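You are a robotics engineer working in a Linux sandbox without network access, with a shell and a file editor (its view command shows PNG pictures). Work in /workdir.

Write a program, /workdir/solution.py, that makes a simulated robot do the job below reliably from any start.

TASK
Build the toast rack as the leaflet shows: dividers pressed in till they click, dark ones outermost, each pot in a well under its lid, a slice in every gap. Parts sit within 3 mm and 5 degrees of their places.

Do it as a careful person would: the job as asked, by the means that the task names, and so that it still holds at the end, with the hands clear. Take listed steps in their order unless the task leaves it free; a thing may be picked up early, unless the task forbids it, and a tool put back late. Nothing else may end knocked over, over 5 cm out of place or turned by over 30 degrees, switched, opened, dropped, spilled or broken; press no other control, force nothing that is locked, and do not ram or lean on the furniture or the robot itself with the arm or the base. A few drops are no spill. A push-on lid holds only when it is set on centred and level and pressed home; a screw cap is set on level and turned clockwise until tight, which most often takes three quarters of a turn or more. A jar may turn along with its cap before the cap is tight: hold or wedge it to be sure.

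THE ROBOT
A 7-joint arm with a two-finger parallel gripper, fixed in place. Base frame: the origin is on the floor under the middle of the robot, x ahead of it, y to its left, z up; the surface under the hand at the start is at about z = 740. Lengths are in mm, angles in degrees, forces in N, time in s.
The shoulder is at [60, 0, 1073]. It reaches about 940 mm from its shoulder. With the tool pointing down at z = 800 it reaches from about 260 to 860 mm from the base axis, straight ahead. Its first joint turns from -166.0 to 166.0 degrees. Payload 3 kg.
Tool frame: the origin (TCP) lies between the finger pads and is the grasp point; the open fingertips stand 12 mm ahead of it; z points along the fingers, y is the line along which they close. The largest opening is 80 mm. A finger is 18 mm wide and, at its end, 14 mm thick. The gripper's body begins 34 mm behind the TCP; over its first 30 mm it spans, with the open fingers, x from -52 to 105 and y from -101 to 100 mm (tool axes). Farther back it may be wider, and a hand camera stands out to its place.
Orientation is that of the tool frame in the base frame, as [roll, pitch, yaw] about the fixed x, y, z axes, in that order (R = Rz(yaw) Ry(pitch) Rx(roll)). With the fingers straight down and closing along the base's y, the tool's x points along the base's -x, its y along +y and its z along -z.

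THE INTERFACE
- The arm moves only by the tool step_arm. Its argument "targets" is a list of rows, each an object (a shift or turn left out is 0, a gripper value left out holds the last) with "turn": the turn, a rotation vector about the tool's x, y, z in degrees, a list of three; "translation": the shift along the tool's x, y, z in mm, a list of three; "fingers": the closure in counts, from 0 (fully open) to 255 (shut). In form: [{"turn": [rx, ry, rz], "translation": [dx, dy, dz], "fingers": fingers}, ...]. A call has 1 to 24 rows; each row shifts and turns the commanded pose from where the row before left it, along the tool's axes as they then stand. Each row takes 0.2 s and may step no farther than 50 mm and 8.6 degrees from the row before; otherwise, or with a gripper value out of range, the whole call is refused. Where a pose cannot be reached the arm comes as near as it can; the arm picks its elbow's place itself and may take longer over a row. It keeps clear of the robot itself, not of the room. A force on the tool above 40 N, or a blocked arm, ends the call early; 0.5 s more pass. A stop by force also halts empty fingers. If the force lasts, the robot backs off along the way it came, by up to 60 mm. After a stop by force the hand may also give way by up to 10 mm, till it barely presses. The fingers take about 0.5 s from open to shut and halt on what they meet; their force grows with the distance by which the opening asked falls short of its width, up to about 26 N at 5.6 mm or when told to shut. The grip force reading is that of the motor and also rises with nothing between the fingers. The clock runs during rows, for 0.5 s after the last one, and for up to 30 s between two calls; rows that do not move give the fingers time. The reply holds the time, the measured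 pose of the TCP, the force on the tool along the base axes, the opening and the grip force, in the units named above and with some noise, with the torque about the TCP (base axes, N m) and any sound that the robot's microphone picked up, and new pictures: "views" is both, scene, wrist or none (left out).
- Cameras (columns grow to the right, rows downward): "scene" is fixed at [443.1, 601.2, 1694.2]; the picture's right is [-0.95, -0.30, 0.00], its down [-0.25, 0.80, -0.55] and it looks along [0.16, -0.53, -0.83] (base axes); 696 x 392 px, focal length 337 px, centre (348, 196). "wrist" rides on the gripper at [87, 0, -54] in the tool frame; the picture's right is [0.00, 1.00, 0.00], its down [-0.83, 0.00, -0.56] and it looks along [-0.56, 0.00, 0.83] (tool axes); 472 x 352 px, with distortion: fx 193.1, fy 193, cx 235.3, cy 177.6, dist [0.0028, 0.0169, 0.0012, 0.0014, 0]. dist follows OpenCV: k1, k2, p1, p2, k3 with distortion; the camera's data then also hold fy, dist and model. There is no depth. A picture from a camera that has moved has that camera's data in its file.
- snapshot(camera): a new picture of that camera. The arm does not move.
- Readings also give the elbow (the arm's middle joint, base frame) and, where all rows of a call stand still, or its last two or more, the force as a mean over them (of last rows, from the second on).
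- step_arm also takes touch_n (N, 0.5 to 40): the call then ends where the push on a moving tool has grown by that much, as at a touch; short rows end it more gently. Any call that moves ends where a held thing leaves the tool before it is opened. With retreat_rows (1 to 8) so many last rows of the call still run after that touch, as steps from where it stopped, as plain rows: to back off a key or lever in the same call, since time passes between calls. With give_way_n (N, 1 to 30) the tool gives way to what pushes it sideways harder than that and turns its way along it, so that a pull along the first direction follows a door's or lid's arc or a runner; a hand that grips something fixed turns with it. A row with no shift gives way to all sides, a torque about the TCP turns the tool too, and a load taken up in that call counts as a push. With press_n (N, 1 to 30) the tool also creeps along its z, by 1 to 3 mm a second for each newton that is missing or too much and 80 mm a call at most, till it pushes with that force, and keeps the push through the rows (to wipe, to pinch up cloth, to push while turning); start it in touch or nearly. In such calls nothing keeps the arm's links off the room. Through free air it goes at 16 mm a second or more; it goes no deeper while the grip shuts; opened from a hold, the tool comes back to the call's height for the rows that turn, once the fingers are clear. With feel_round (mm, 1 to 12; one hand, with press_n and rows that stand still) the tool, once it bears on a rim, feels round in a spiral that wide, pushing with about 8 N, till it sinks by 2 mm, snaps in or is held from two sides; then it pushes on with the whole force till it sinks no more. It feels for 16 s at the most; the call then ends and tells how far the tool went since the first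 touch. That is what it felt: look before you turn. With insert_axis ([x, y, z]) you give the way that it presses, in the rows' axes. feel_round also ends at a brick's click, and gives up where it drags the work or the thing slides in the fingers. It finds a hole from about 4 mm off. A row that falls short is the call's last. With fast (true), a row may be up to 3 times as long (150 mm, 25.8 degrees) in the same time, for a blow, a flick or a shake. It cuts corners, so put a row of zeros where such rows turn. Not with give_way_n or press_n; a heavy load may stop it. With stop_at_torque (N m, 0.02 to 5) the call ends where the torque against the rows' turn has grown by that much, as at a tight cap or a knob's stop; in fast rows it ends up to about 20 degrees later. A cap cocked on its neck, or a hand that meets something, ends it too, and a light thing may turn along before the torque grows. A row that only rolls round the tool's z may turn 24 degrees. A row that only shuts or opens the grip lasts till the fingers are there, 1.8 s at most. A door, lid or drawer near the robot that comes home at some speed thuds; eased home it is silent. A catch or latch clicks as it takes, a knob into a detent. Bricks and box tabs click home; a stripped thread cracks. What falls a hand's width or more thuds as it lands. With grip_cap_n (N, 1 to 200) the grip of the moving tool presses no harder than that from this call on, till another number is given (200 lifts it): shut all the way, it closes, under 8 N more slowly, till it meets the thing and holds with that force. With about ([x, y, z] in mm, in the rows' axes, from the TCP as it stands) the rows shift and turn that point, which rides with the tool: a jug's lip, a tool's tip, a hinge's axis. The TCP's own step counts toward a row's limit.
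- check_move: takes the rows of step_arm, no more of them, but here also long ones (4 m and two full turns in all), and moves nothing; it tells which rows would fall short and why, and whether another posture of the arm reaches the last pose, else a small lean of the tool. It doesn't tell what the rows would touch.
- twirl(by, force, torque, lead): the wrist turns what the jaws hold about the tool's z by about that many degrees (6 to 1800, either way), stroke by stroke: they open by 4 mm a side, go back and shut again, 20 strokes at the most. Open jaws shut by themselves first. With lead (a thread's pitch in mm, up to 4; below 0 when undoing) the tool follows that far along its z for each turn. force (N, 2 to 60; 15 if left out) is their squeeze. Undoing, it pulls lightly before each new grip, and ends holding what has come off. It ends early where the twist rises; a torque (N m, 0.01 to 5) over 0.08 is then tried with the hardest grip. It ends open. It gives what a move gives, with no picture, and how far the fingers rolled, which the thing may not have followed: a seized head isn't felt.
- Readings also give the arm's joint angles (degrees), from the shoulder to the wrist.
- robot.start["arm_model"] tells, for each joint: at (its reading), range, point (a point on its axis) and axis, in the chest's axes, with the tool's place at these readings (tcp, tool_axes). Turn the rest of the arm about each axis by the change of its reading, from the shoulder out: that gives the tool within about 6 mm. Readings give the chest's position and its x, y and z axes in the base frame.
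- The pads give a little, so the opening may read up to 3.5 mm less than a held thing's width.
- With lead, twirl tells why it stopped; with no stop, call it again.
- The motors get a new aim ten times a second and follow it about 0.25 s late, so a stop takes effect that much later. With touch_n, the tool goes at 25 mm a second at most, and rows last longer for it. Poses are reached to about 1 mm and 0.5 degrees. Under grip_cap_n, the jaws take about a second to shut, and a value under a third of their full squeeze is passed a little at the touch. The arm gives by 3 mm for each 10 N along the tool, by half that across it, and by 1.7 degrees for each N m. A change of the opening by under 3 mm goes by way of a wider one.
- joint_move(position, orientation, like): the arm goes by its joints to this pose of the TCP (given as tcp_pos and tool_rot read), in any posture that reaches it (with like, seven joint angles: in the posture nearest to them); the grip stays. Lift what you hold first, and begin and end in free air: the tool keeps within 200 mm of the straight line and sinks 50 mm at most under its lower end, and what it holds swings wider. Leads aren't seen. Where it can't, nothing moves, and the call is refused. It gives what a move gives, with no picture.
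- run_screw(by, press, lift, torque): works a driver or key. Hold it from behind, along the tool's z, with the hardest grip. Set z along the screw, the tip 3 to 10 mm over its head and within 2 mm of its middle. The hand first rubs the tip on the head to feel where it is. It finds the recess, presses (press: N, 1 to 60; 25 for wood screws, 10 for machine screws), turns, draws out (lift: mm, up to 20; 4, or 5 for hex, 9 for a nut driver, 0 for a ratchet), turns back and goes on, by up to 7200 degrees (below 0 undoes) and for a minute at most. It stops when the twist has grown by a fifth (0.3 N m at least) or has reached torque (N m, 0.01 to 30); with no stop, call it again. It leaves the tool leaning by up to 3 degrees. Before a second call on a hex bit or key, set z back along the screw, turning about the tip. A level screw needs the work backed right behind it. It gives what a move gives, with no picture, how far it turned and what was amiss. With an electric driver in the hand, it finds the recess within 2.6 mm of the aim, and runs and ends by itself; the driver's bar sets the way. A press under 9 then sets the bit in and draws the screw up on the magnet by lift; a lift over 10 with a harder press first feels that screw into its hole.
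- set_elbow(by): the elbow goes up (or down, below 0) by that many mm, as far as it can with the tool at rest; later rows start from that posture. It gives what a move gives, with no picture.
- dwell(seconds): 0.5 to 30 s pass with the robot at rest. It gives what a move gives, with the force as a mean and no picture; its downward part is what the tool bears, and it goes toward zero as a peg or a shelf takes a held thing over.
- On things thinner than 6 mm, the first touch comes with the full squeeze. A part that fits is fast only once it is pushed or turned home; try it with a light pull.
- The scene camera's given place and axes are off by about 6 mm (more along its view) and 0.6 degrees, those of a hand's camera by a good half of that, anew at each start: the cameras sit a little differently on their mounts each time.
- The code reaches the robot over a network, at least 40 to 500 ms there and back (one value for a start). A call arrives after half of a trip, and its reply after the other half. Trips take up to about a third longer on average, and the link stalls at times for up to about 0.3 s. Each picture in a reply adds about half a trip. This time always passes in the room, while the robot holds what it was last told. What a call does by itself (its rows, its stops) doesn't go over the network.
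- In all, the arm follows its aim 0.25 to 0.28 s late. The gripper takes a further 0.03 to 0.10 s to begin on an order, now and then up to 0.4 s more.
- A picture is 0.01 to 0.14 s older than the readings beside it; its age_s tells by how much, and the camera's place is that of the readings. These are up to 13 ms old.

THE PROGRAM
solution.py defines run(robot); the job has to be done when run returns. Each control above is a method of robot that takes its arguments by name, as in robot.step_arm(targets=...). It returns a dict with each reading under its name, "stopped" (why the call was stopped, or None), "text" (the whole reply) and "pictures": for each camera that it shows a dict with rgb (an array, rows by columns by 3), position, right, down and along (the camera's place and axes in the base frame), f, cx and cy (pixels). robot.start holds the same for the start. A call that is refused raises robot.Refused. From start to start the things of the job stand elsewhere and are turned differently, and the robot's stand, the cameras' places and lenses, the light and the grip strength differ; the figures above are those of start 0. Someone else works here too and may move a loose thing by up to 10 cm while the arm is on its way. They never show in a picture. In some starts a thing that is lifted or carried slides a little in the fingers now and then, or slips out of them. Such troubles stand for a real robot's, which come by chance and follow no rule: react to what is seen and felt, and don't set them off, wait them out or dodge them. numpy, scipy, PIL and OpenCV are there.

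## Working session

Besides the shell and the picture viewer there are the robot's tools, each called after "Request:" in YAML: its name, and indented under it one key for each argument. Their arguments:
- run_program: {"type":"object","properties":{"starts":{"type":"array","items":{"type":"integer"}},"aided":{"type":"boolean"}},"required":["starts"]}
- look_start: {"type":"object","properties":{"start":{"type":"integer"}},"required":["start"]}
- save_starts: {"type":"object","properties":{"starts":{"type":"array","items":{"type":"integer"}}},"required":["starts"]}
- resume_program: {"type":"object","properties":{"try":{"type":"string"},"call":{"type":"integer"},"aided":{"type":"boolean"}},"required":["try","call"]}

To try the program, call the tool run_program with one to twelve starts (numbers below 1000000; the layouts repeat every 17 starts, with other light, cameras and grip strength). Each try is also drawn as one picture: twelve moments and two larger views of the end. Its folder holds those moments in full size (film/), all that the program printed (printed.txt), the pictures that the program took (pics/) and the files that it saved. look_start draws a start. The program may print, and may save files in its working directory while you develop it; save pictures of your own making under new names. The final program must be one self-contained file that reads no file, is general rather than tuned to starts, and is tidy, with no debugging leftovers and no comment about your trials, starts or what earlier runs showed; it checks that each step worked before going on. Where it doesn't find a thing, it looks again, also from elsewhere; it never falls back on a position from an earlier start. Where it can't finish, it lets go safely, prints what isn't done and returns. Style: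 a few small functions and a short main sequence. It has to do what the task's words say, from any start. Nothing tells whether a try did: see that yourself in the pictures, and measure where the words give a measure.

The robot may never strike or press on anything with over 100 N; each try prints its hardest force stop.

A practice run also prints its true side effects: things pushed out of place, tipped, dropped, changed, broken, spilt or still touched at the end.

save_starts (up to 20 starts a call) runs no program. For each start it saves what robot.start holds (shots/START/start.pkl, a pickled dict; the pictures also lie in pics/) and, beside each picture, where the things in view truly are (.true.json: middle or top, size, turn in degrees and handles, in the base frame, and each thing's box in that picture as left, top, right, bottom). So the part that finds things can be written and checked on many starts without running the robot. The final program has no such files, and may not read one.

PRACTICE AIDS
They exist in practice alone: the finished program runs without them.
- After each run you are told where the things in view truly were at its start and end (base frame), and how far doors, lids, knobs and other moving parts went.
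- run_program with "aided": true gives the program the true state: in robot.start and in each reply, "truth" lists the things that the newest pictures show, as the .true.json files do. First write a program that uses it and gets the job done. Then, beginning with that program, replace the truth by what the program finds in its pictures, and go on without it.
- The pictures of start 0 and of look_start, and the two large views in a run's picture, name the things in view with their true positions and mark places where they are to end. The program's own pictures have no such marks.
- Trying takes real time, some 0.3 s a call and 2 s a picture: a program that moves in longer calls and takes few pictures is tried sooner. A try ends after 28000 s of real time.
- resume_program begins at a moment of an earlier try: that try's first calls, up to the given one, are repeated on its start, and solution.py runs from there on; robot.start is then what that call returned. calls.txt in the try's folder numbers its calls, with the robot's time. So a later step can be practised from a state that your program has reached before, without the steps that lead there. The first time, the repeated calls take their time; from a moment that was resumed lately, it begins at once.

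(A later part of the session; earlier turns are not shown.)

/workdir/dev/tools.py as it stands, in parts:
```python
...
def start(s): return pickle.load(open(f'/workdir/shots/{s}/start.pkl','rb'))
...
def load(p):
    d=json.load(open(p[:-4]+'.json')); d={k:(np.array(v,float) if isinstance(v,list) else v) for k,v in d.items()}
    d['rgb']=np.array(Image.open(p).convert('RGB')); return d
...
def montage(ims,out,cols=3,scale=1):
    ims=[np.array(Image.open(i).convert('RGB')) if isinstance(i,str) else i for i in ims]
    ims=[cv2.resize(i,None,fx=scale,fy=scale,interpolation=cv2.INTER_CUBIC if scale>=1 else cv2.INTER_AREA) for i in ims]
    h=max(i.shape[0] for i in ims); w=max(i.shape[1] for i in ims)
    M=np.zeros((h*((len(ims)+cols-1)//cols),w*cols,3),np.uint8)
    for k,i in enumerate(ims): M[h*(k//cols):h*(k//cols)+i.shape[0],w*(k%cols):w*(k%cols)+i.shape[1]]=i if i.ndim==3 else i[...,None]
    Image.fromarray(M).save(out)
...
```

View /workdir/pics/b.png

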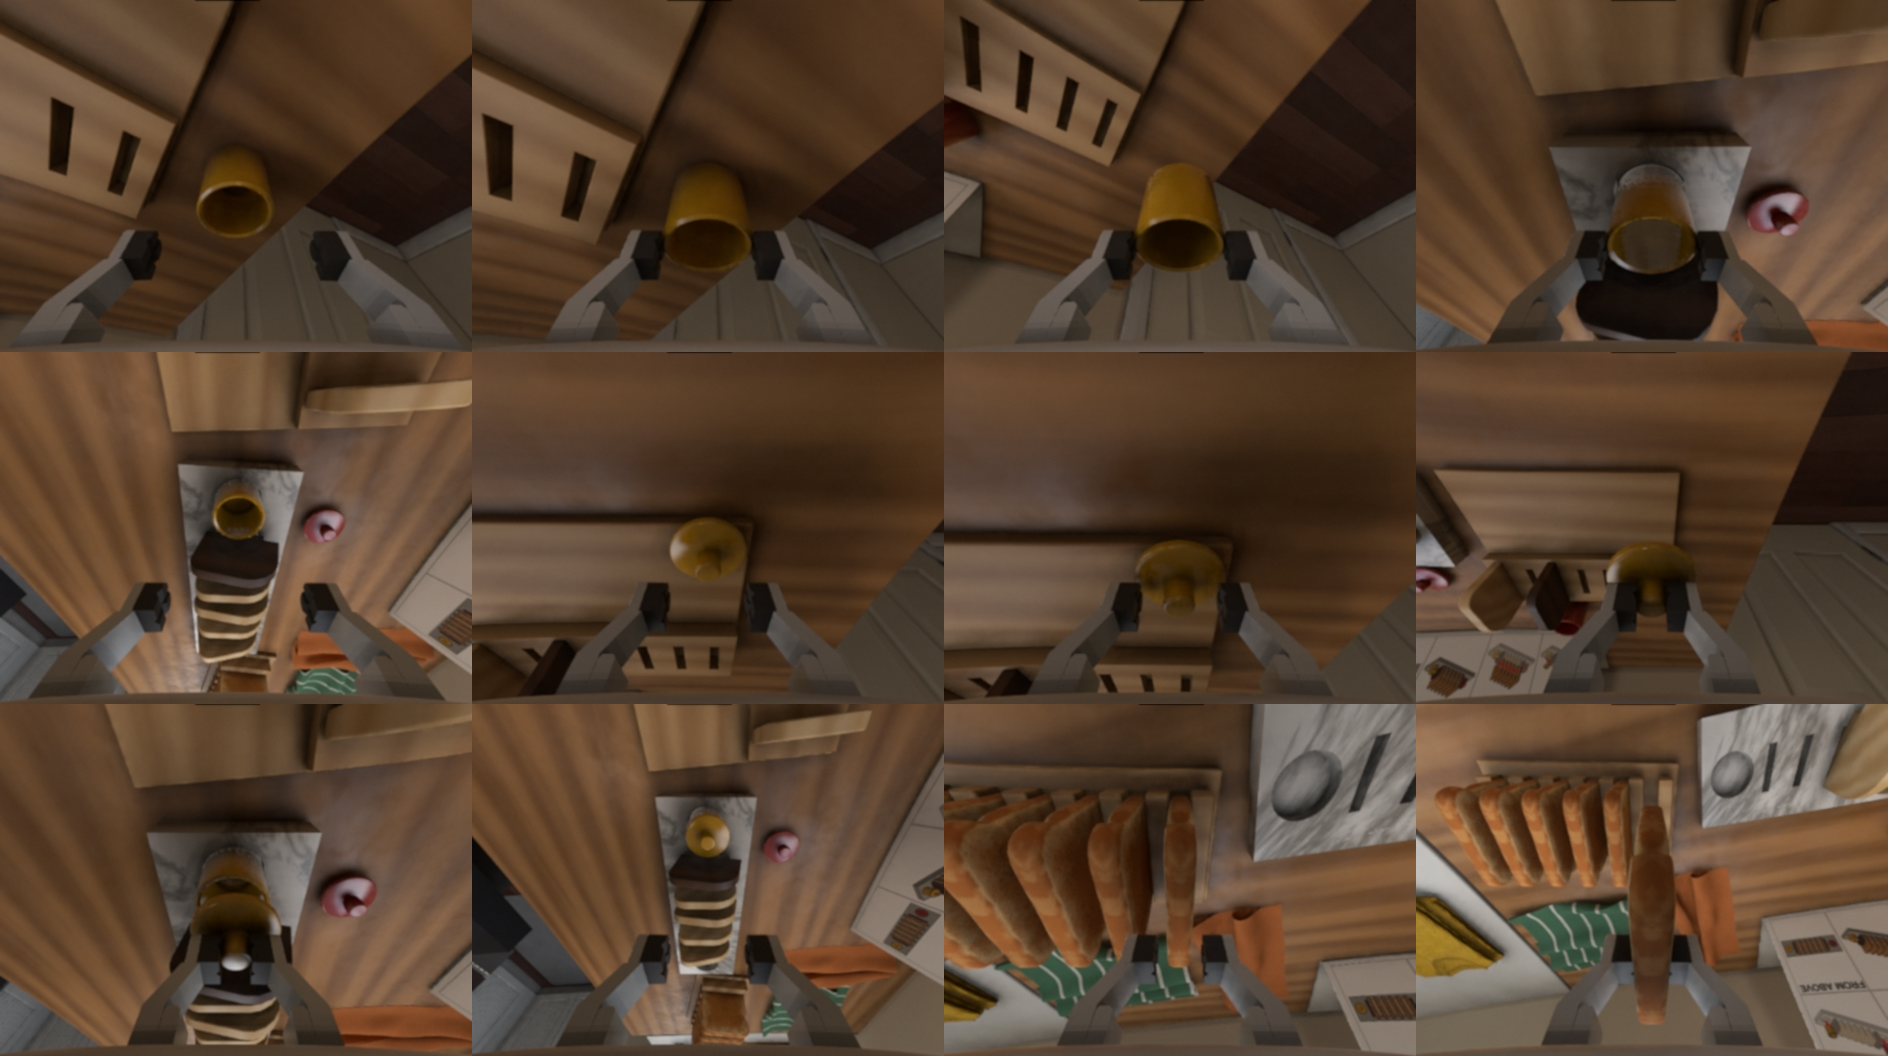

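```bash
cd /workdir/dev; cat > p_head.py <<'E'
"""Builds the toast rack: light dividers, dark dividers, pots, lids, toast.

Lengths are in mm and angles in degrees; poses are 4 x 4 matrices in the base frame.
Plates (dividers, slices), their rows and the marble base share one convention:
x runs along a plate, y along the row, z up.
"""
from dataclasses import dataclass, field

import cv2
import numpy as np
from scipy import ndimage
from scipy.spatial.transform import Rotation

# The kit.
TABLE_Z = 740.0
BASE_SIZE = (120.0, 374.0, 26.0)
PITCH = 36.0
SLOT_SIZE = (50.0, 8.0)
TAB_DEPTH = 12.0
WELL_Y, WELL_DEPTH = 151.0, 14.0
LID_SEAT = 41.0

# The robot.
WRIST_BEHIND_TCP, WRIST_OFFSET, WRIST_REACH = 207.0, 88.0, (190.0, 708.0)
CAMERA_IN_TOOL = np.array([87.0, 0.0, -54.0])
SIGHT_IN_TOOL = np.array([-0.45, 0.0, 0.893])


class Trouble(Exception):
    """A step did not work."""


# ---------------------------------------------------------------- geometry

def shift(x=0.0, y=0.0, z=0.0):
    pose = np.eye(4)
    pose[:3, 3] = x, y, z
    return pose


def turn(x=0.0, y=0.0, z=0.0):
    pose = np.eye(4)
    pose[:3, :3] = cv2.Rodrigues(np.radians([x, y, z]))[0]
    return pose


def turn_of(pose):
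    return Rotation.from_matrix(pose[:3, :3]).as_rotvec(degrees=True)


def between(first, second):
    """The second pose in the frame of the first."""
    return np.linalg.solve(first, second)


def carry(pose, points):
    return np.asarray(points, float) @ pose[:3, :3].T + pose[:3, 3]


def moved_to(pose, position):
    return shift(*(position - pose[:3, 3])) @ pose


def bearing(vector):
    return np.degrees(np.arctan2(vector[1], vector[0]))


def wrap(angle, low=-180.0):
    return (angle - low) % 360 + low


def unit(vectors):
    return vectors / (np.linalg.norm(vectors, axis=-1, keepdims=True) + 1e-12)


def hand_down(heading, lean=0.0):
    """Fingers down, camera facing the heading; a positive lean raises the camera."""
    return turn(z=heading) @ turn(y=180 + lean)

E
cat > p_arm.py <<'E'

# ---------------------------------------------------------------- the arm

class Arm:
    """Moves the tool through absolute poses and keeps the last readings."""

    def __init__(self, robot):
        self.robot, self.state = robot, robot.start
        self.shoulder = np.add(robot.start["chest position"], robot.start["arm_model"]["point"][0])
        self.aim = self.pose
        self.sounds = []

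    @property
    def pose(self):
        pose = shift(*self.state["tcp_pos"])
        pose[:3, :3] = Rotation.from_euler("xyz", self.state["tool_rot"], degrees=True).as_matrix()
        return pose

    @property
    def opening(self):
        return self.state["gripper_width"]

    @property
    def force(self):
        return np.array(self.state.get("mean force", self.state["wrist_force"]))

    def twist(self, pose):
        """The camera's heading against the arm's, within the last joint's range."""
        return wrap(bearing(pose[:3, 1]) - 90 - bearing(pose[:3, 3] - self.shoulder), -135)

    def reaches(self, pose):
        axis = pose[:3, 2]
        flange = pose[:3, 3] - WRIST_BEHIND_TCP * axis - self.shoulder
        wrist = flange - WRIST_OFFSET * unit(flange - axis * (flange @ axis))
        return WRIST_REACH[0] < np.linalg.norm(wrist) < WRIST_REACH[1] and -100 < self.twist(pose) < 190

    def send(self, rows, **options):
        """Runs the rows; tells whether they all ran in full."""
        self.state = self.robot.step_arm(targets=rows, **options)
        text = self.state["text"]
        self.sounds += [line for line in text.splitlines() if line.startswith("heard")]
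        done = not self.state["stopped"] and "out of reach" not in text
        if not done or "give_way_n" in options or "press_n" in options:
            self.aim = self.pose
        return done

    def follow(self, poses, rest=0, **options):
        rows = []
        for pose in poses:
            step = between(self.aim, pose)
            rows.append({"translation": step[:3, 3].tolist(), "turn": turn_of(step).tolist()})
            self.aim = pose
        rows += [{}] * rest
        return all(self.send(rows[i:i + 24], **options) for i in range(0, len(rows), 24))

    def path(self, start, goal, step):
        """Poses along the straight way, bent round the robot, turning the way the wrist can."""
        a, b = start[:3, 3] - self.shoulder, goal[:3, 3] - self.shoulder
        spin = self.twist(goal) - self.twist(start) + wrap(bearing(b) - bearing(a))
        tilt = turn_of(between(start, turn(z=-spin) @ goal))
        count = int(max(np.linalg.norm(b - a) / step, (abs(spin) + np.linalg.norm(tilt)) / 8)) + 1
        nearest = min(np.hypot(*a[:2]), np.hypot(*b[:2]), 330)
        poses = []
        for t in np.arange(1, count + 1) / count:
            point = a + t * (b - a)
            point[:2] *= max(1, nearest / np.hypot(*point[:2]))
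            poses.append(moved_to(turn(z=t * spin) @ start @ turn(*(t * tilt)), self.shoulder + point))
        longest = np.linalg.norm(np.diff([p[:3, 3] for p in [start] + poses], axis=0), axis=1).max()
        return poses if longest < 49 else self.path(start, goal, step * 0.7)

    def move(self, goal, step=45.0, **options):
        return self.follow(self.path(self.aim, goal, step), **options)

    def travel(self, goal, height, rest=0):
        """Up to the height, across, and down to the goal."""
        raised = [shift(z=max(0, height - p[2, 3])) @ p for p in (self.aim, goal)]
        corners = [self.aim, *raised, goal]
        poses = [p for a, b in zip(corners, corners[1:]) if not np.allclose(a, b) for p in self.path(a, b, 45)]
        if not self.follow(poses, rest):
            raise Trouble("the way was not free: " + (self.state["stopped"] or "out of reach"))

    def settle(self, goal, tolerance=0.7, point=(0, 0, 0)):
        """Corrects the aim until a point that rides with the tool is over its goal."""
        for _ in range(6):
            error = carry(goal, point) - carry(self.pose, point)
            tilt = turn_of(between(self.pose, goal))
            if np.hypot(*error[:2]) < tolerance and abs(error[2]) < 1.2 and np.abs(tilt).max() < 0.7:
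                break
            drift = between(self.aim, self.pose)
            share = 0.5 if np.linalg.norm(drift[:3, 3]) < 4 else 1.0
            self.aim = self.aim @ shift(*(share * drift[:3, 3])) @ turn(*(share * turn_of(drift)))
            self.move(goal, 10)

    def lower(self, depth, force, step=1.5):
        """Goes straight down; tells whether it touched something."""
        return not self.move(shift(z=-depth) @ self.aim, step, touch_n=force)

    def relax(self):
        self.send([{}] * 5, give_way_n=1)

    def set_fingers(self, opening, **options):
        self.send([{"fingers": round(255 * (1 - opening / 80))}, {}, {}], **options)

E
cat > x_aided.py <<'E'

@dataclass
class Kind:
    name: str
    size: tuple
    grip_z: float
    grip_width: float
    opening: float
    squeeze: float
    round: bool

DIVIDER = Kind("divider", (84, 12, 62), 50, 12, 22, 200, False)
SLICE = Kind("slice", (105, 16, 105), 97, 16, 23, 15, False)
POT = Kind("pot", (48, 48, 48), 47, 48, 68, 15, True)
LID = Kind("lid", (50, 50, 28), 28, 15, 36, 15, True)

@dataclass(eq=False)
class Part:
    kind: Kind
    pose: np.ndarray
    colour: str = ""

def box_points(xs, ys, zs):
    return np.stack(np.meshgrid(xs, ys, zs), -1).reshape(-1, 3)

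def hand_points(opening):
    finger = np.vstack([box_points([-9, 9], opening / 2 + np.array([0, thick]), [z]) for z, thick in ((12, 14), (-6, 15), (-20, 22), (-34, 26))])
    body = box_points(np.linspace(-52, 52, 6), np.linspace(-101, 101, 11), [-34, -64])
    camera = box_points([70, 88, 106], [-32, -11, 11, 32], [-34, -64])
    return np.vstack([finger, finger * [1, -1, 1], body, camera])

def clearance(points, boxes):
    least = points[:, 2].min() - TABLE_Z
    for pose, size in boxes:
        local = carry(np.linalg.inv(pose), points) - [0, 0, size[2] / 2]
        out = np.abs(local) - np.divide(size, 2)
        least = min(least, (np.linalg.norm(np.maximum(out, 0), axis=1) + np.minimum(out.max(1), 0)).min())
    return least

import pickle, json
class Job:
    def __init__(s, robot):
        s.arm = Arm(robot); s.log = []
        T = robot.start['truth']
        b = [t for t in T if t['name'] == 'marble base'][0]
        s.base = shift(*b['centre'][:2], 766) @ turn(z=b['yaw'] + 90)
        e = [t for t in T if t['name'] == 'end divider'][0]
        s.drow = shift(*e['centre'][:2], 764) @ turn(z=e['yaw'] + 90) @ shift(y=-36)
        s.parts = [Part(DIVIDER, s.drow @ shift(y=36 * k), 'dark' if abs(k) == 1 else 'light') for k in range(-3, 4)]
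        for t in T:
            if t['name'] == 'toast slice': s.parts.append(Part(SLICE, shift(*t['centre'][:2], 752) @ turn(z=t['yaw'])))
            if 'pot' in t['name']:
                k = LID if 'lid' in t['name'] else POT
                s.parts.append(Part(k, s.roundpose(t, k), t['name'].split()[0]))
    def roundpose(s, t, k):
        R = np.eye(4)
        if t['tilt'] > 2:
            l = carry(np.linalg.inv(s.drow), t['centre']) - [-55, 0, 0]
            d = np.array([np.sign(l[0]), 0, 0]) if abs(l[0]) - 105 > abs(l[1]) - 132 else np.array([0, np.sign(l[1]), 0])
            R = turn(*(np.cross([0, 0, 1], s.drow[:3, :3] @ d) * t['tilt']))
        return shift(*t['centre']) @ R @ shift(z=-k.size[2] / 2)
    def snap(s, tag, cam='wrist', **kw):
        o = s.arm.robot.snapshot(camera=cam)
        s.truth = o['truth']
        s.log.append(dict(tag=tag, cam=cam, tool=s.arm.pose, truth=o['truth'], opening=s.arm.opening, clock=s.arm.state['clock'], position=o['pictures'][cam]['position'], **kw))
    def near(s, part, pos):
        name = {'divider': 'end divider' if part.colour == 'dark' else 'rack divider', 'slice': 'toast slice', 'pot': part.colour + ' pot', 'lid': part.colour + ' pot lid'}[part.kind.name]
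        c = [t for t in s.truth if t['name'] == name]
        return min(c, key=lambda t: np.linalg.norm(t['centre'] - pos)) if c else None
    def mid(s, part, pose):
        return carry(pose, [0, 0, 25 if part.kind is DIVIDER else part.kind.size[2] / 2])
    def check(s, part, pose, tag, lim=1.6):
        c = s.mid(part, pose); t = s.near(part, c)
        if t is None: print('   ', tag, 'not listed'); return None
        d = pose[:3, :3].T @ (t['centre'] - c)
        if np.abs(d).max() > lim or t['tilt'] not in (0, 1, 89, 90, 91): print('   !', tag, s.arm.state['clock'], d.round(1), t['centre'], t['yaw'], t['tilt'], s.arm.opening)
        return t
    def rebase(s):
        for b in s.truth:
            if b['name'] == 'marble base':
                n = shift(*b['centre'][:2], 766) @ turn(z=b['yaw'] + 90)
                if not np.allclose(n, s.base):
                    print('   ! base moved', b)
                    s.base = n
    def boxes(s, skip):
        return [(s.base @ shift(z=-26), BASE_SIZE), (s.drow @ shift(z=-24), (100, 264, 24))] + [(p.pose, p.kind.size) for p in s.parts if p is not skip]
    def plan(s, part, goal):
        k, arm = part.kind, s.arm
        pts, boxes = hand_points(k.opening), s.boxes(part)
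        def best(pose, lean):
            c = []
            for h in (range(0, 360, 10) if k.round else (0, 180)):
                g = pose @ shift(z=k.grip_z) @ hand_down(h, lean)
                if arm.reaches(g) and arm.reaches(shift(z=(990 if k is SLICE else 940) - g[2, 3]) @ g):
                    cl = clearance(carry(g, pts), boxes)
                    c.append((abs(arm.twist(g)) / 30 + 2 * max(0, 10 - cl) + 20 * max(0, 2 - cl), h, g, cl))
            return min(c, key=lambda x: x[0]) if c else (1e9, 0, None, 0)
        o = [(abs(l) * .5, best(part.pose, l), best(goal, l), l) for l in (0, -5, 5, -10, 10, -15, 15, -20, 20, -25, 25)]
        o = min(o, key=lambda x: x[0] + x[1][0] + x[2][0])
        print(k.name, part.colour, arm.state['clock'], 'lean', o[3], 'twist', round(arm.twist(o[1][2])), round(arm.twist(o[2][2])), 'clear', round(o[1][3]), round(o[2][3]))
        return o[1][2], o[2][2]
    def look(s, target, dist, heading, lean, tag):
        for l in range(lean, -41, -5):
            R = hand_down(heading, l)
            g = moved_to(R, target - R[:3, :3] @ (CAMERA_IN_TOOL + dist * SIGHT_IN_TOOL))
            if s.arm.reaches(g) and s.arm.reaches(shift(z=max(0, 900 - g[2, 3])) @ g) and clearance(carry(g, hand_points(80)), s.boxes(None)) > 15: break
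        else:
            print('no look', tag); return
        s.arm.travel(g, 900, rest=1); s.snap(tag)
    def transfer(s, part, goal_in_base, n):
        k, arm = part.kind, s.arm
        H = 990 if k is SLICE else 940
        name = f'{k.name}{part.colour}{n}'
        if k.round:
            arm.set_fingers(80)
            az = bearing(part.pose[:3, 3] - arm.shoulder)
            for dh in (-45, 45): s.look(s.mid(part, part.pose), 220, az + dh, 5, name + ':look')
            t = s.check(part, part.pose, 'look')
            if t: part.pose = s.roundpose(t, k)
        for i in range(3):
            pick, place = s.plan(part, s.base @ goal_in_base)
            arm.set_fingers(k.opening)
            up = part.pose[:3, 2]
            arm.travel(shift(*(up * (k.size[2] - k.grip_z + 12 + 18))) @ pick, 900, rest=1); s.snap(name + ':hover')
            t = s.check(part, part.pose, 'hover')
            if not k.round or t is None or np.linalg.norm(t['centre'] - s.mid(part, part.pose)) < 3: break
            part.pose = s.roundpose(t, k)
        arm.settle(arm.aim, 1.2)
        if not arm.move(pick, 5, touch_n=4): print('   ! touched on the way down', between(pick, arm.pose)[:3, 3].round(1))
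        arm.settle(pick, 1.0)
        arm.set_fingers(0, grip_cap_n=k.squeeze); w0 = arm.opening
        held = between(arm.pose, part.pose); nominal = between(pick, part.pose)
        held = moved_to(nominal, held[:3, 3] * [1, 0, 1])
        s.snap(name + ':gripped', held=held)
        arm.move(shift(z=25) @ arm.aim, 8)
        goal = place @ nominal
        seat = goal @ np.linalg.inv(held)
        depth = {'divider': 12, 'slice': 62, 'pot': 14, 'lid': 7}[k.name]
        arm.sounds = []
        arm.move(shift(z=H - arm.aim[2, 3]) @ arm.aim); w1 = arm.opening
        arm.travel(shift(z=depth + 15) @ seat, H, rest=1); s.snap(name + ':held', held=held)
        t = s.check(part, arm.pose @ held, 'held'); old = s.base; s.rebase(); goal = s.base @ between(old, goal)
        if arm.opening < k.grip_width - 5:
            print('   !! LOST', w0, w1, arm.opening, arm.sounds)
            arm.move(shift(z=1000 - arm.aim[2, 3]) @ arm.aim); arm.set_fingers(80); s.snap(name + ':lost'); s.snap(name + ':lost', 'scene')
            s.look(s.mid(part, part.pose), 300, bearing(part.pose[:3, 3] - arm.shoulder), 10, name + ':lost')
            print('   ', [(t['centre'], t['tilt']) for t in s.truth if k.name in t['name']])
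            return
        if t is not None and 1.6 < np.abs(t['centre'] - s.mid(part, arm.pose @ held)).max() < 25:
            held = between(arm.pose, shift(*(t['centre'] - s.mid(part, arm.pose @ held))) @ arm.pose @ held); held[1, 3] = 0
        seat = goal @ np.linalg.inv(held)
        for dx, dy in ((0, 0), (2, 0), (-2, 0), (0, 2), (0, -2), (4, 0), (-4, 0)):
            over = goal @ shift(dx, dy, depth + 3) @ np.linalg.inv(held)
            arm.move(over, 10); arm.settle(over, 0.6, held[:3, 3])
            if not arm.lower(8, 4, 1): break
            print('   rim', dx, dy, between(goal, arm.pose @ held)[:3, 3].round(1), arm.force, arm.state['wrist_torque'])
            arm.move(shift(z=4) @ arm.aim)
        if k is DIVIDER:
            arm.relax(); e1 = between(goal, arm.pose @ held)[:3, 3].round(1)
            arm.move(shift(z=seat[2, 3] - 3.5 - arm.aim[2, 3]) @ arm.aim, 2, rest=3)
            print('   in', e1, between(goal, arm.pose @ held)[:3, 3].round(1), arm.force, arm.sounds, end=' ')
            arm.move(arm.pose); arm.relax(); print(arm.force)
        else:
            if k is SLICE: arm.lower(depth - 10, 4, 5)
            arm.lower(arm.aim[2, 3] - seat[2, 3] + 4, 2.5, 1)
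            print('   in', between(goal, arm.pose @ held)[:3, 3].round(1), arm.force, arm.sounds)
        arm.set_fingers(k.opening)
        arm.move(shift(z=45) @ arm.aim, 15, rest=1); s.snap(name + ':placed')
        part.pose = goal
        s.check(part, goal, 'placed'); s.rebase()
        if any('snap' not in x for x in arm.sounds): print('   ! sounds', arm.sounds)

def run(robot):
    j = Job(robot); arm = j.arm
    try:
        print(robot.check_move(targets=[{'translation': [0, 0, 10]}, {'translation': [-700, 0, 0]}]))
        az0 = bearing(j.base[:3, 3] - arm.shoulder)
        for az in (-60, -30, 0, 30, 60):
            h = az0 + 10 + az
            arm.travel(shift(*arm.shoulder[:2], 1080) @ turn(z=h) @ shift(480) @ hand_down(0, 8), 1000, rest=1); j.snap('survey')
        j.snap('survey', 'scene')
        toast = [p for p in j.parts if p.kind is SLICE]
        trow = moved_to(toast[0].pose, np.mean([p.pose[:3, 3] for p in toast], 0))
        for row, z, tag in ((j.drow, 62, 'drow'), (trow, 105, 'trow')):
            for y in (-70, 0, 70): j.look(carry(row, [0, y, z]), 200, bearing(row[:3, 0]), 15, tag)
        for dh, lean, d in ((-80, 10, 230), (0, -15, 250), (0, 30, 200), (90, 10, 230), (175, 0, 230)):
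            j.look(j.base[:3, 3], d, az0 + dh, lean, 'calib')
        j.rebase()
        light = [p for p in j.parts if p.colour == 'light']; dark = [p for p in j.parts if p.colour == 'dark']
        for n, (p, k) in enumerate(zip(light + dark, (-2, -1, 0, 1, 2, -3, 3))): j.transfer(p, shift(y=36 * k), n)
        for kind, z in ((POT, -14), (LID, 27)):
            for c, sg in (('jam', 1), ('honey', -1)):
                j.transfer([p for p in j.parts if p.kind is kind and p.colour == c][0], shift(0, 151 * sg, z), 0)
        for n, p in enumerate(toast): j.transfer(p, shift(y=36 * (n - 2.5)), n)
        arm.set_fingers(80)
        h = bearing(j.base[:3, 0]); h += 180 * (abs(wrap(h - az0)) > 90)
        for y in (-90, 0, 90): j.look(carry(j.base, [0, y, 105]), 200, h, 15, 'final')
    finally:
        pickle.dump(j.log, open('log.pkl', 'wb'))
E
cat p_head.py p_arm.py x_aided.py > ../solution.py
```

```text
(no output)
```

Request:
run_program:
  starts: [6]
  aided: true

```text
start 6: the program crashed; ended at 343 s after 212 calls; force stops 0; side effects: none; picture: runs/006_start6/film.png
truly, at the start (base frame, mm): marble base middle [549.0, -16.0, 753.0], turned -165.0 degrees; jam pot middle [590.0, 290.0, 770.0], turned 78.0 degrees; jam pot lid middle [864.0, 160.0, 754.0], turned -74.0 degrees; honey pot middle [858.0, 294.0, 764.0], turned -78.0 degrees; honey pot lid middle [574.0, 154.0, 754.0], turned 16.0 degrees; toast slice middle [647.0, -334.0, 804.0], turned -7.0 degrees; toast slice middle [643.0, -369.0, 804.0], turned -7.0 degrees; toast slice middle [638.0, -405.0, 804.0], turned -7.0 degrees; toast slice middle [634.0, -441.0, 804.0], turned -7.0 degrees; toast slice middle [629.0, -477.0, 804.0], turned -7.0 degrees; toast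 slice middle [625.0, -512.0, 804.0], turned -7.0 degrees; end divider middle [765.0, 306.0, 789.0], turned -90.0 degrees; rack divider middle [765.0, 378.0, 789.0], turned -90.0 degrees; rack divider middle [765.0, 342.0, 789.0], turned -90.0 degrees; rack divider middle [765.0, 270.0, 789.0], turned -90.0 degrees; rack divider middle [765.0, 198.0, 789.0], turned -90.0 degrees
truly, at the end (base frame, mm): marble base middle [549.0, -16.0, 753.0], turned -165.0 degrees; jam pot middle [590.0, 290.0, 770.0], turned 78.0 degrees; jam pot lid middle [864.0, 160.0, 754.0], turned -74.0 degrees; honey pot middle [858.0, 294.0, 764.0], turned -78.0 degrees; honey pot lid middle [574.0, 154.0, 754.0], turned 16.0 degrees; toast slice middle [647.0, -334.0, 804.0], turned -7.0 degrees; toast slice middle [643.0, -369.0, 804.0], turned -7.0 degrees; toast slice middle [638.0, -405.0, 804.0], turned -7.0 degrees; toast slice middle [634.0, -441.0, 804.0], turned -7.0 degrees; toast slice middle [629.0, -477.0, 804.0], turned -7.0 degrees; toast slice middle [625.0, -512.0, 804.0], turned -7.0 degrees; end divider middle [766.0, 307.0, 789.0], turned -90.0 degrees; rack divider middle [619.0, 1.0, 798.0], turned -165.0 degrees; rack divider middle [583.0, -6.0, 791.0], turned -165.0 degrees; rack divider middle [549.0, -16.0, 791.0], turned -165.0 degrees; rack divider middle [514.0, -25.0, 791.0], turned -165.0 degrees
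198.0, 789.0] -90.0 0 21.4
divider light 97.0 lean 0 twist -16 -72 clear 4 4
   in [-0.1 -0.1  6.3] [-0.1 -0.2  0.1] [-2.06  0.83  9.4 ] ['heard: snap'] [-0.33 -0.1   0.22]
divider light 140.9 lean 0 twist -21 -73 clear 4 4
   in [ 0.3 -0.5  7.6] [-0.  -0.1 -0.1] [-3.49  1.22 11.44] ['heard: snap'] [-1.25  0.33  2.91]
divider light 183.1 lean 0 twist -26 -74 clear 4 4
   in [ 0.1 -0.7  7.1] [-0.3 -0.2  0.1] [-3.57  0.95 10.44] ['heard: snap'] [-0.16  0.13 -0.13]
divider light 219.9 lean -5 twist -28 -75 clear 19 4
   rim 0 0 [-0.8  0.5 10. ] [-0.6  0.  -0.3] [-0.07, 0.04, 0.01]
   rim 2 0 [ 0.7 -0.3  9.6] [-0.4  0.3  0. ] [0.03, 0.02, 0.01]
   rim -2 0 [-1.8 -0.1 12.3] [ 0.1 -0.4 -0.3] [0.0, -0.02, -0.03]
   rim 0 2 [-0.1  1.6 12.1] [ 0.9  0.9 -0.1] [0.01, 0.0, -0.03]
   rim 0 -2 [ 0.6 -1.1  9.2] [1.4 0.3 0.4] [0.05, -0.05, -0.04]
   rim 4 0 [ 4.1  0.1 12.2] [-0.1  0.8  1.2] [-0.03, -0.01, -0.01]
   rim -4 0 [-4.2  0.1 11.9] [ 0.1 -0.4  0.8] [0.04, 0.01, -0.04]
   in [-4.1 -0.  16. ] [0.2 1.1 6.9] [-2.11 -9.55 22.47] [] [-1.53  0.   -0.81]
   ! placed 289.1 [1.7 0.  7. ] [619.0, 1.0, 798.0] -165.0 11 21.8
divider dark 289.1 lean 0 twist -18 -68 clear 22 4
   ! hover 294.9 [ 0. 72.  0.] [765.0, 306.0, 789.0] -90.0 0 21.8
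   ! held 307.9 [-256.   399.8  -25.6] [765.0, 306.0, 789.0] -90.0 0 11.9
   in [-0.4  0.1  7.2] [-0.4 -0.3 -0.1] [-5.4  -2.25 13.91] ['heard: snap'] [-0.4   0.07  0.18]
   ! placed 325.8 [-255.1  400.    -2. ] [765.0, 306.0, 789.0] -90.0 0 21.4
divider dark 325.8 lean 0 twist -23 -76 clear 38 4
Traceback (most recent call last):
  File "solution.py", line 372, in run
    for n, (p, k) in enumerate(zip(light + dark, (-2, -1, 0, 1, 2, -3, 3))): j.transfer(p, shift(y=36 * k), n)
                                                                             ~~~~~~~~~~^^^^^^^^^^^^^^^^^^^^^^^
  File "solution.py", line 323, in transfer
    arm.travel(shift(z=depth + 15) @ seat, H, rest=1); s.snap(name + ':held', held=held)
    ~~~~~~~~~~^^^^^^^^^^^^^^^^^^^^^^^^^^^^^^^^^^^^^^^
  File "solution.py", line 159, in travel
    raise Trouble("the way was not free: " + (self.state["stopped"] or "out of reach"))
<run_path>.Trouble: the way was not free: stopped in row 1: the held thing left the tool; the commanded pose is now the measured one
```

```bash
cd /workdir; head -12 runs/006_start6/printed.txt | cut -c1-700; cd dev; cat >> tools.py <<'E'
def runlog(run):
    d=glob.glob(f'/workdir/runs/{run:03d}_*')[0] if isinstance(run,int) else run
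    L=pickle.load(open(d+'/log.pkl','rb'))
    fs=[f for f in sorted(glob.glob(d+'/pics/*.png')) if not os.path.basename(f).startswith('000_')]
    i=0
    for l in L:
        while not (l['cam'] in fs[i] and np.allclose(json.load(open(fs[i][:-4]+'.json'))['position'],l['position'],atol=.01)): i+=1
        l['file']=fs[i]; i+=1
    return L
def label(im,t):
    im=np.ascontiguousarray(im); cv2.putText(im,t,(3,14),0,.5,(0,255,255),1,cv2.LINE_AA); return im
def show(L,out='/workdir/pics/b.png',cols=4,scale=.85): montage([label(load(l['file'])['rgb'],l['tag']) for l in L],out,cols,scale)
E
python3 -c "
from tools import *
L=runlog(6); print(len(L)); show([l for l in L[:17] if l['cam']=='wrist']+L[-4:])
"
```

```text
{'stopped': None, 'text': 'would fall short: row 2 (row 2: the arm is stretched; short by 313.0 mm and 0.0 degrees; no clear posture reaches the last pose from here)', 'would fall short': 'row 2 (row 2: the arm is stretched; short by 313.0 mm and 0.0 degrees; no clear posture reaches the last pose from here)', 'truth': [{'name': 'marble base', 'centre': [549.0, -16.0, 753.0], 'size': [374.0, 120.0, 26.0], 'yaw': -165.0, 'tilt': 0, 'foot_top_z': [740.0, 766.0]}, {'name': 'jam pot', 'centre': [590.0, 290.0, 770.0], 'size': [48.0, 48.0, 48.0], 'yaw': 78.0, 'tilt': 21, 'foot_top_z': [737.0, 803.0]}, {'name': 'jam pot lid', 'centre': [864.0, 160.0, 754.0], 'size': [50.0, 50.0, 28.0], 'yaw': -74.0
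divider light 56.6 lean 0 twist -13 -70 clear 4 38
   ! hover 64.5 [ 0. 36.  0.] [765.0, 198.0, 789.0] -90.0 0 22.7
   ! held 79.0 [-152.   335.2  -28.1] [765.0, 198.0, 789.0] -90.0 0 11.7
   in [-0.1 -0.2  7.6] [-0.1  0.2  0.2] [-2.46  0.3   9.94] ['heard: snap'] [ 2.46 -2.2  -0.31]
   ! placed 97.0 [-150.8  336.    -2. ] [765.0, 198.0, 789.0] -90.0 0 21.4
divider light 97.0 lean 0 twist -16 -72 clear 4 4
   in [-0.1 -0.1  6.3] [-0.1 -0.2  0.1] [-2.06  0.83  9.4 ] ['heard: snap'] [-0.33 -0.1   0.22]
divider light 140.9 lean 0 twist -21 -73 clear 4 4
   in [ 0.3 -0.5  7.6] [-0.  -0.1 -0.1] [-3.49  1.22 11.44] ['heard: snap'] [-1.25  0.33  2.91]
divider light 183.1 lean 0 twist -26 -74 clear 4 4
   in [ 0.1 -0.7  7.1] [-0.3 -0.2  0.1] [-3.57  0.95 10.44] ['heard: snap'] [-0.16  0.13 -0.13]
43
```

View /workdir/pics/b.png

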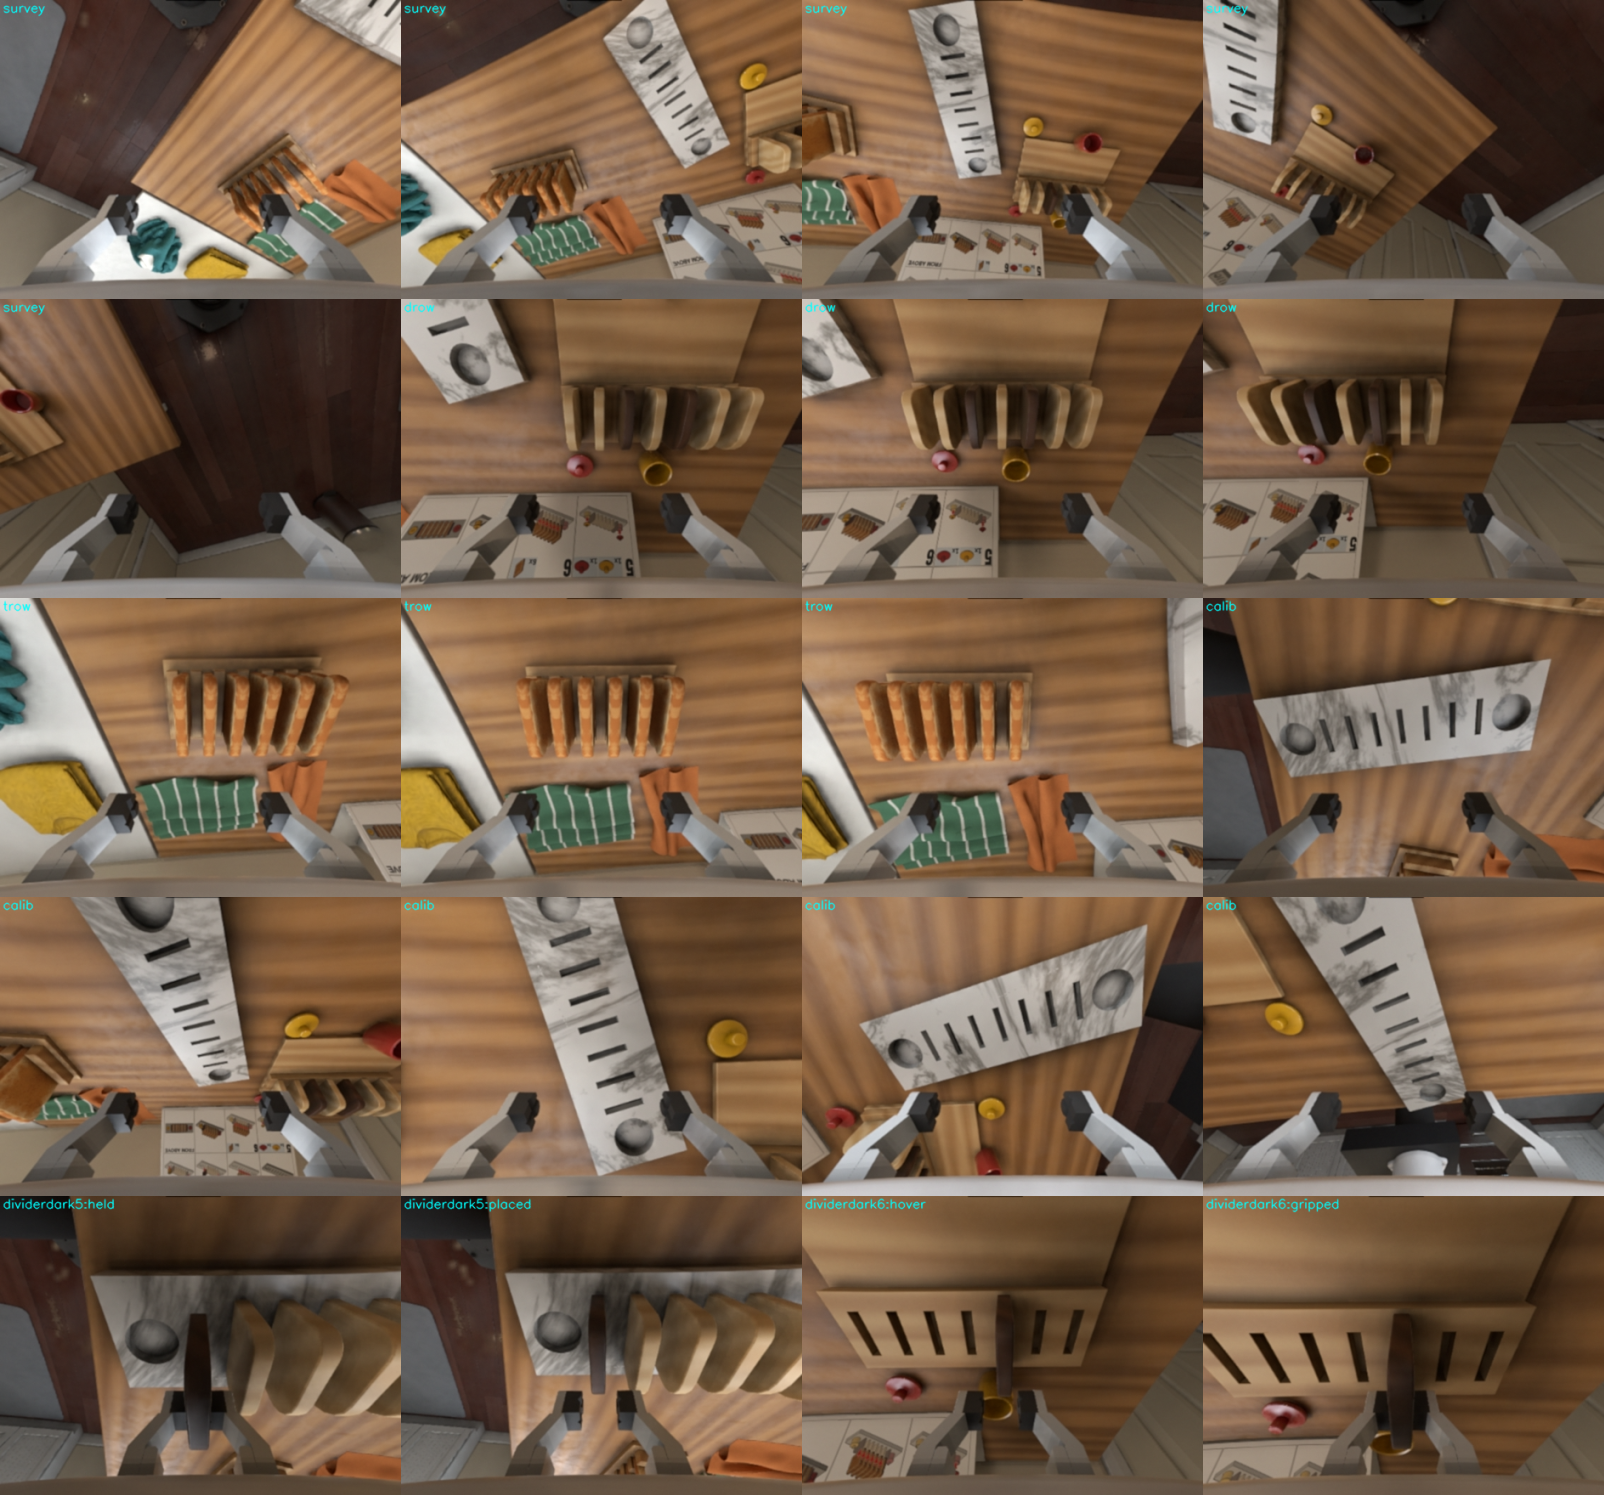

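```bash
cd /workdir/dev; cat > x_trace.py <<'E'

STD={'clock','tcp_pos','tool_rot','wrist_force','wrist_torque','gripper_width','grasp_force','joint angles','elbow','chest position','chest axes','mean force',"joints allow a turn about the tool's z of"}
class Traced:
    def __init__(s, robot):
        s.r = robot; s.start = robot.start; s.Refused = robot.Refused; s.f = open('trace.txt', 'w'); s.n = 0
    def __getattr__(s, name):
        def call(**kw):
            o = getattr(s.r, name)(**kw); s.n += 1
            t = kw.pop('targets', [])
            if 'tcp_pos' in o:
                print(s.n, o['clock'], len(t), [r['fingers'] for r in t if 'fingers' in r] or '', kw or '', o['tcp_pos'], o['tool_rot'], 'F', o.get('mean force', o['wrist_force']), 'T', o['wrist_torque'], 'w', o['gripper_width'], o['grasp_force'], [l[:70] for l in o['text'].split('\n') if l.split(':')[0] not in STD] or '', 'J', o['joint angles'], file=s.f, flush=True)
            else: print(s.n, name, kw, file=s.f, flush=True)
            return o
        return call
E
python3 - <<'E'
s=open('x_aided.py').read()
s=s.replace("j = Job(robot); arm = j.arm","robot = Traced(robot); j = Job(robot); arm = j.arm")
s=s.replace("        print(robot.check_move(targets=[{'translation': [0, 0, 10]}, {'translation': [-700, 0, 0]}]))\n","")
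s=s.replace("""        arm.move(shift(z=25) @ arm.aim, 8)
""","""        arm.sounds = []
        ok = arm.move(shift(z=25) @ arm.aim, 8)
""")
s=s.replace("""        arm.sounds = []
        arm.move(shift(z=H - arm.aim[2, 3]) @ arm.aim); w1 = arm.opening
        arm.travel(shift(z=depth + 15) @ seat, H, rest=1); s.snap(name + ':held', held=held)
""","""        w1 = arm.opening
        try:
            if ok: arm.travel(shift(z=depth + 15) @ seat, H, rest=1)
        except Trouble as e: ok = False
        if not ok: print('   !! stop', arm.state['stopped'], (arm.pose[:3, 3] - pick[:3, 3]).round(), arm.opening); arm.send([{}] * 3)
        s.snap(name + ':held', held=held)
""")
s=s.replace("""            s.look(s.mid(part, part.pose), 300,""","""            s.look(s.mid(part, part.pose), 250,""")
s=s.replace("""if k.name in t['name']])
            return
""","""if k.name in t['name']])
            t = s.near(part, s.mid(part, part.pose))
            if t and (k.round and t['tilt'] < 30 or np.linalg.norm(t['centre'] - s.mid(part, part.pose)) < 4) or part.unlisted: s.transfer(part, goal_in_base, n)
            return
""")
s=s.replace("""    colour: str = ""
""","""    colour: str = ""
    unlisted: bool = False
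""")
s=s.replace("else 'light') for k","else 'light', k in (-3, -1)) for k")
s=s.replace("""        if t is None: print('   ', tag, 'not listed'); return None
""","""        if t is None or part.unlisted and np.linalg.norm(t['centre'] - c) > 25: return None
""")
s=s.replace("""            if not arm.lower(8, 4, 1): break
""","""            arm.move(shift(z=-7.5) @ arm.aim, 1.5, rest=3, touch_n=12)
            if arm.force[2] < 5.5 and not arm.state['stopped']: break
""")
s=s.replace("arm.move(shift(z=4) @ arm.aim)","arm.move(shift(z=7) @ arm.aim)")
s=s.replace("""        for az in (-60, -30, 0, 30, 60):
            h = az0 + 10 + az
            arm.travel(shift(*arm.shoulder[:2], 1080) @ turn(z=h) @ shift(480) @ hand_down(0, 8)""","""        for az in (-60, -30, 0, 30, 60):
            h = az0 + 5 + az
            arm.travel(shift(*arm.shoulder[:2], 1090) @ turn(z=h) @ shift(570) @ hand_down(0, 14)""")
open('x_aided.py','w').write(s)
E
cat p_head.py p_arm.py x_trace.py x_aided.py > ../solution.py; echo "
_run = run
def run(robot):
    import sys, traceback
    sys.stdout = open('out.txt', 'w')
    try: _run(robot)
    except Exception: print(traceback.format_exc())
    sys.stdout.flush(); sys.stdout = sys.__stdout__" > x_quiet.py; cat x_quiet.py >> ../solution.py
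```

```text
(no output)
```

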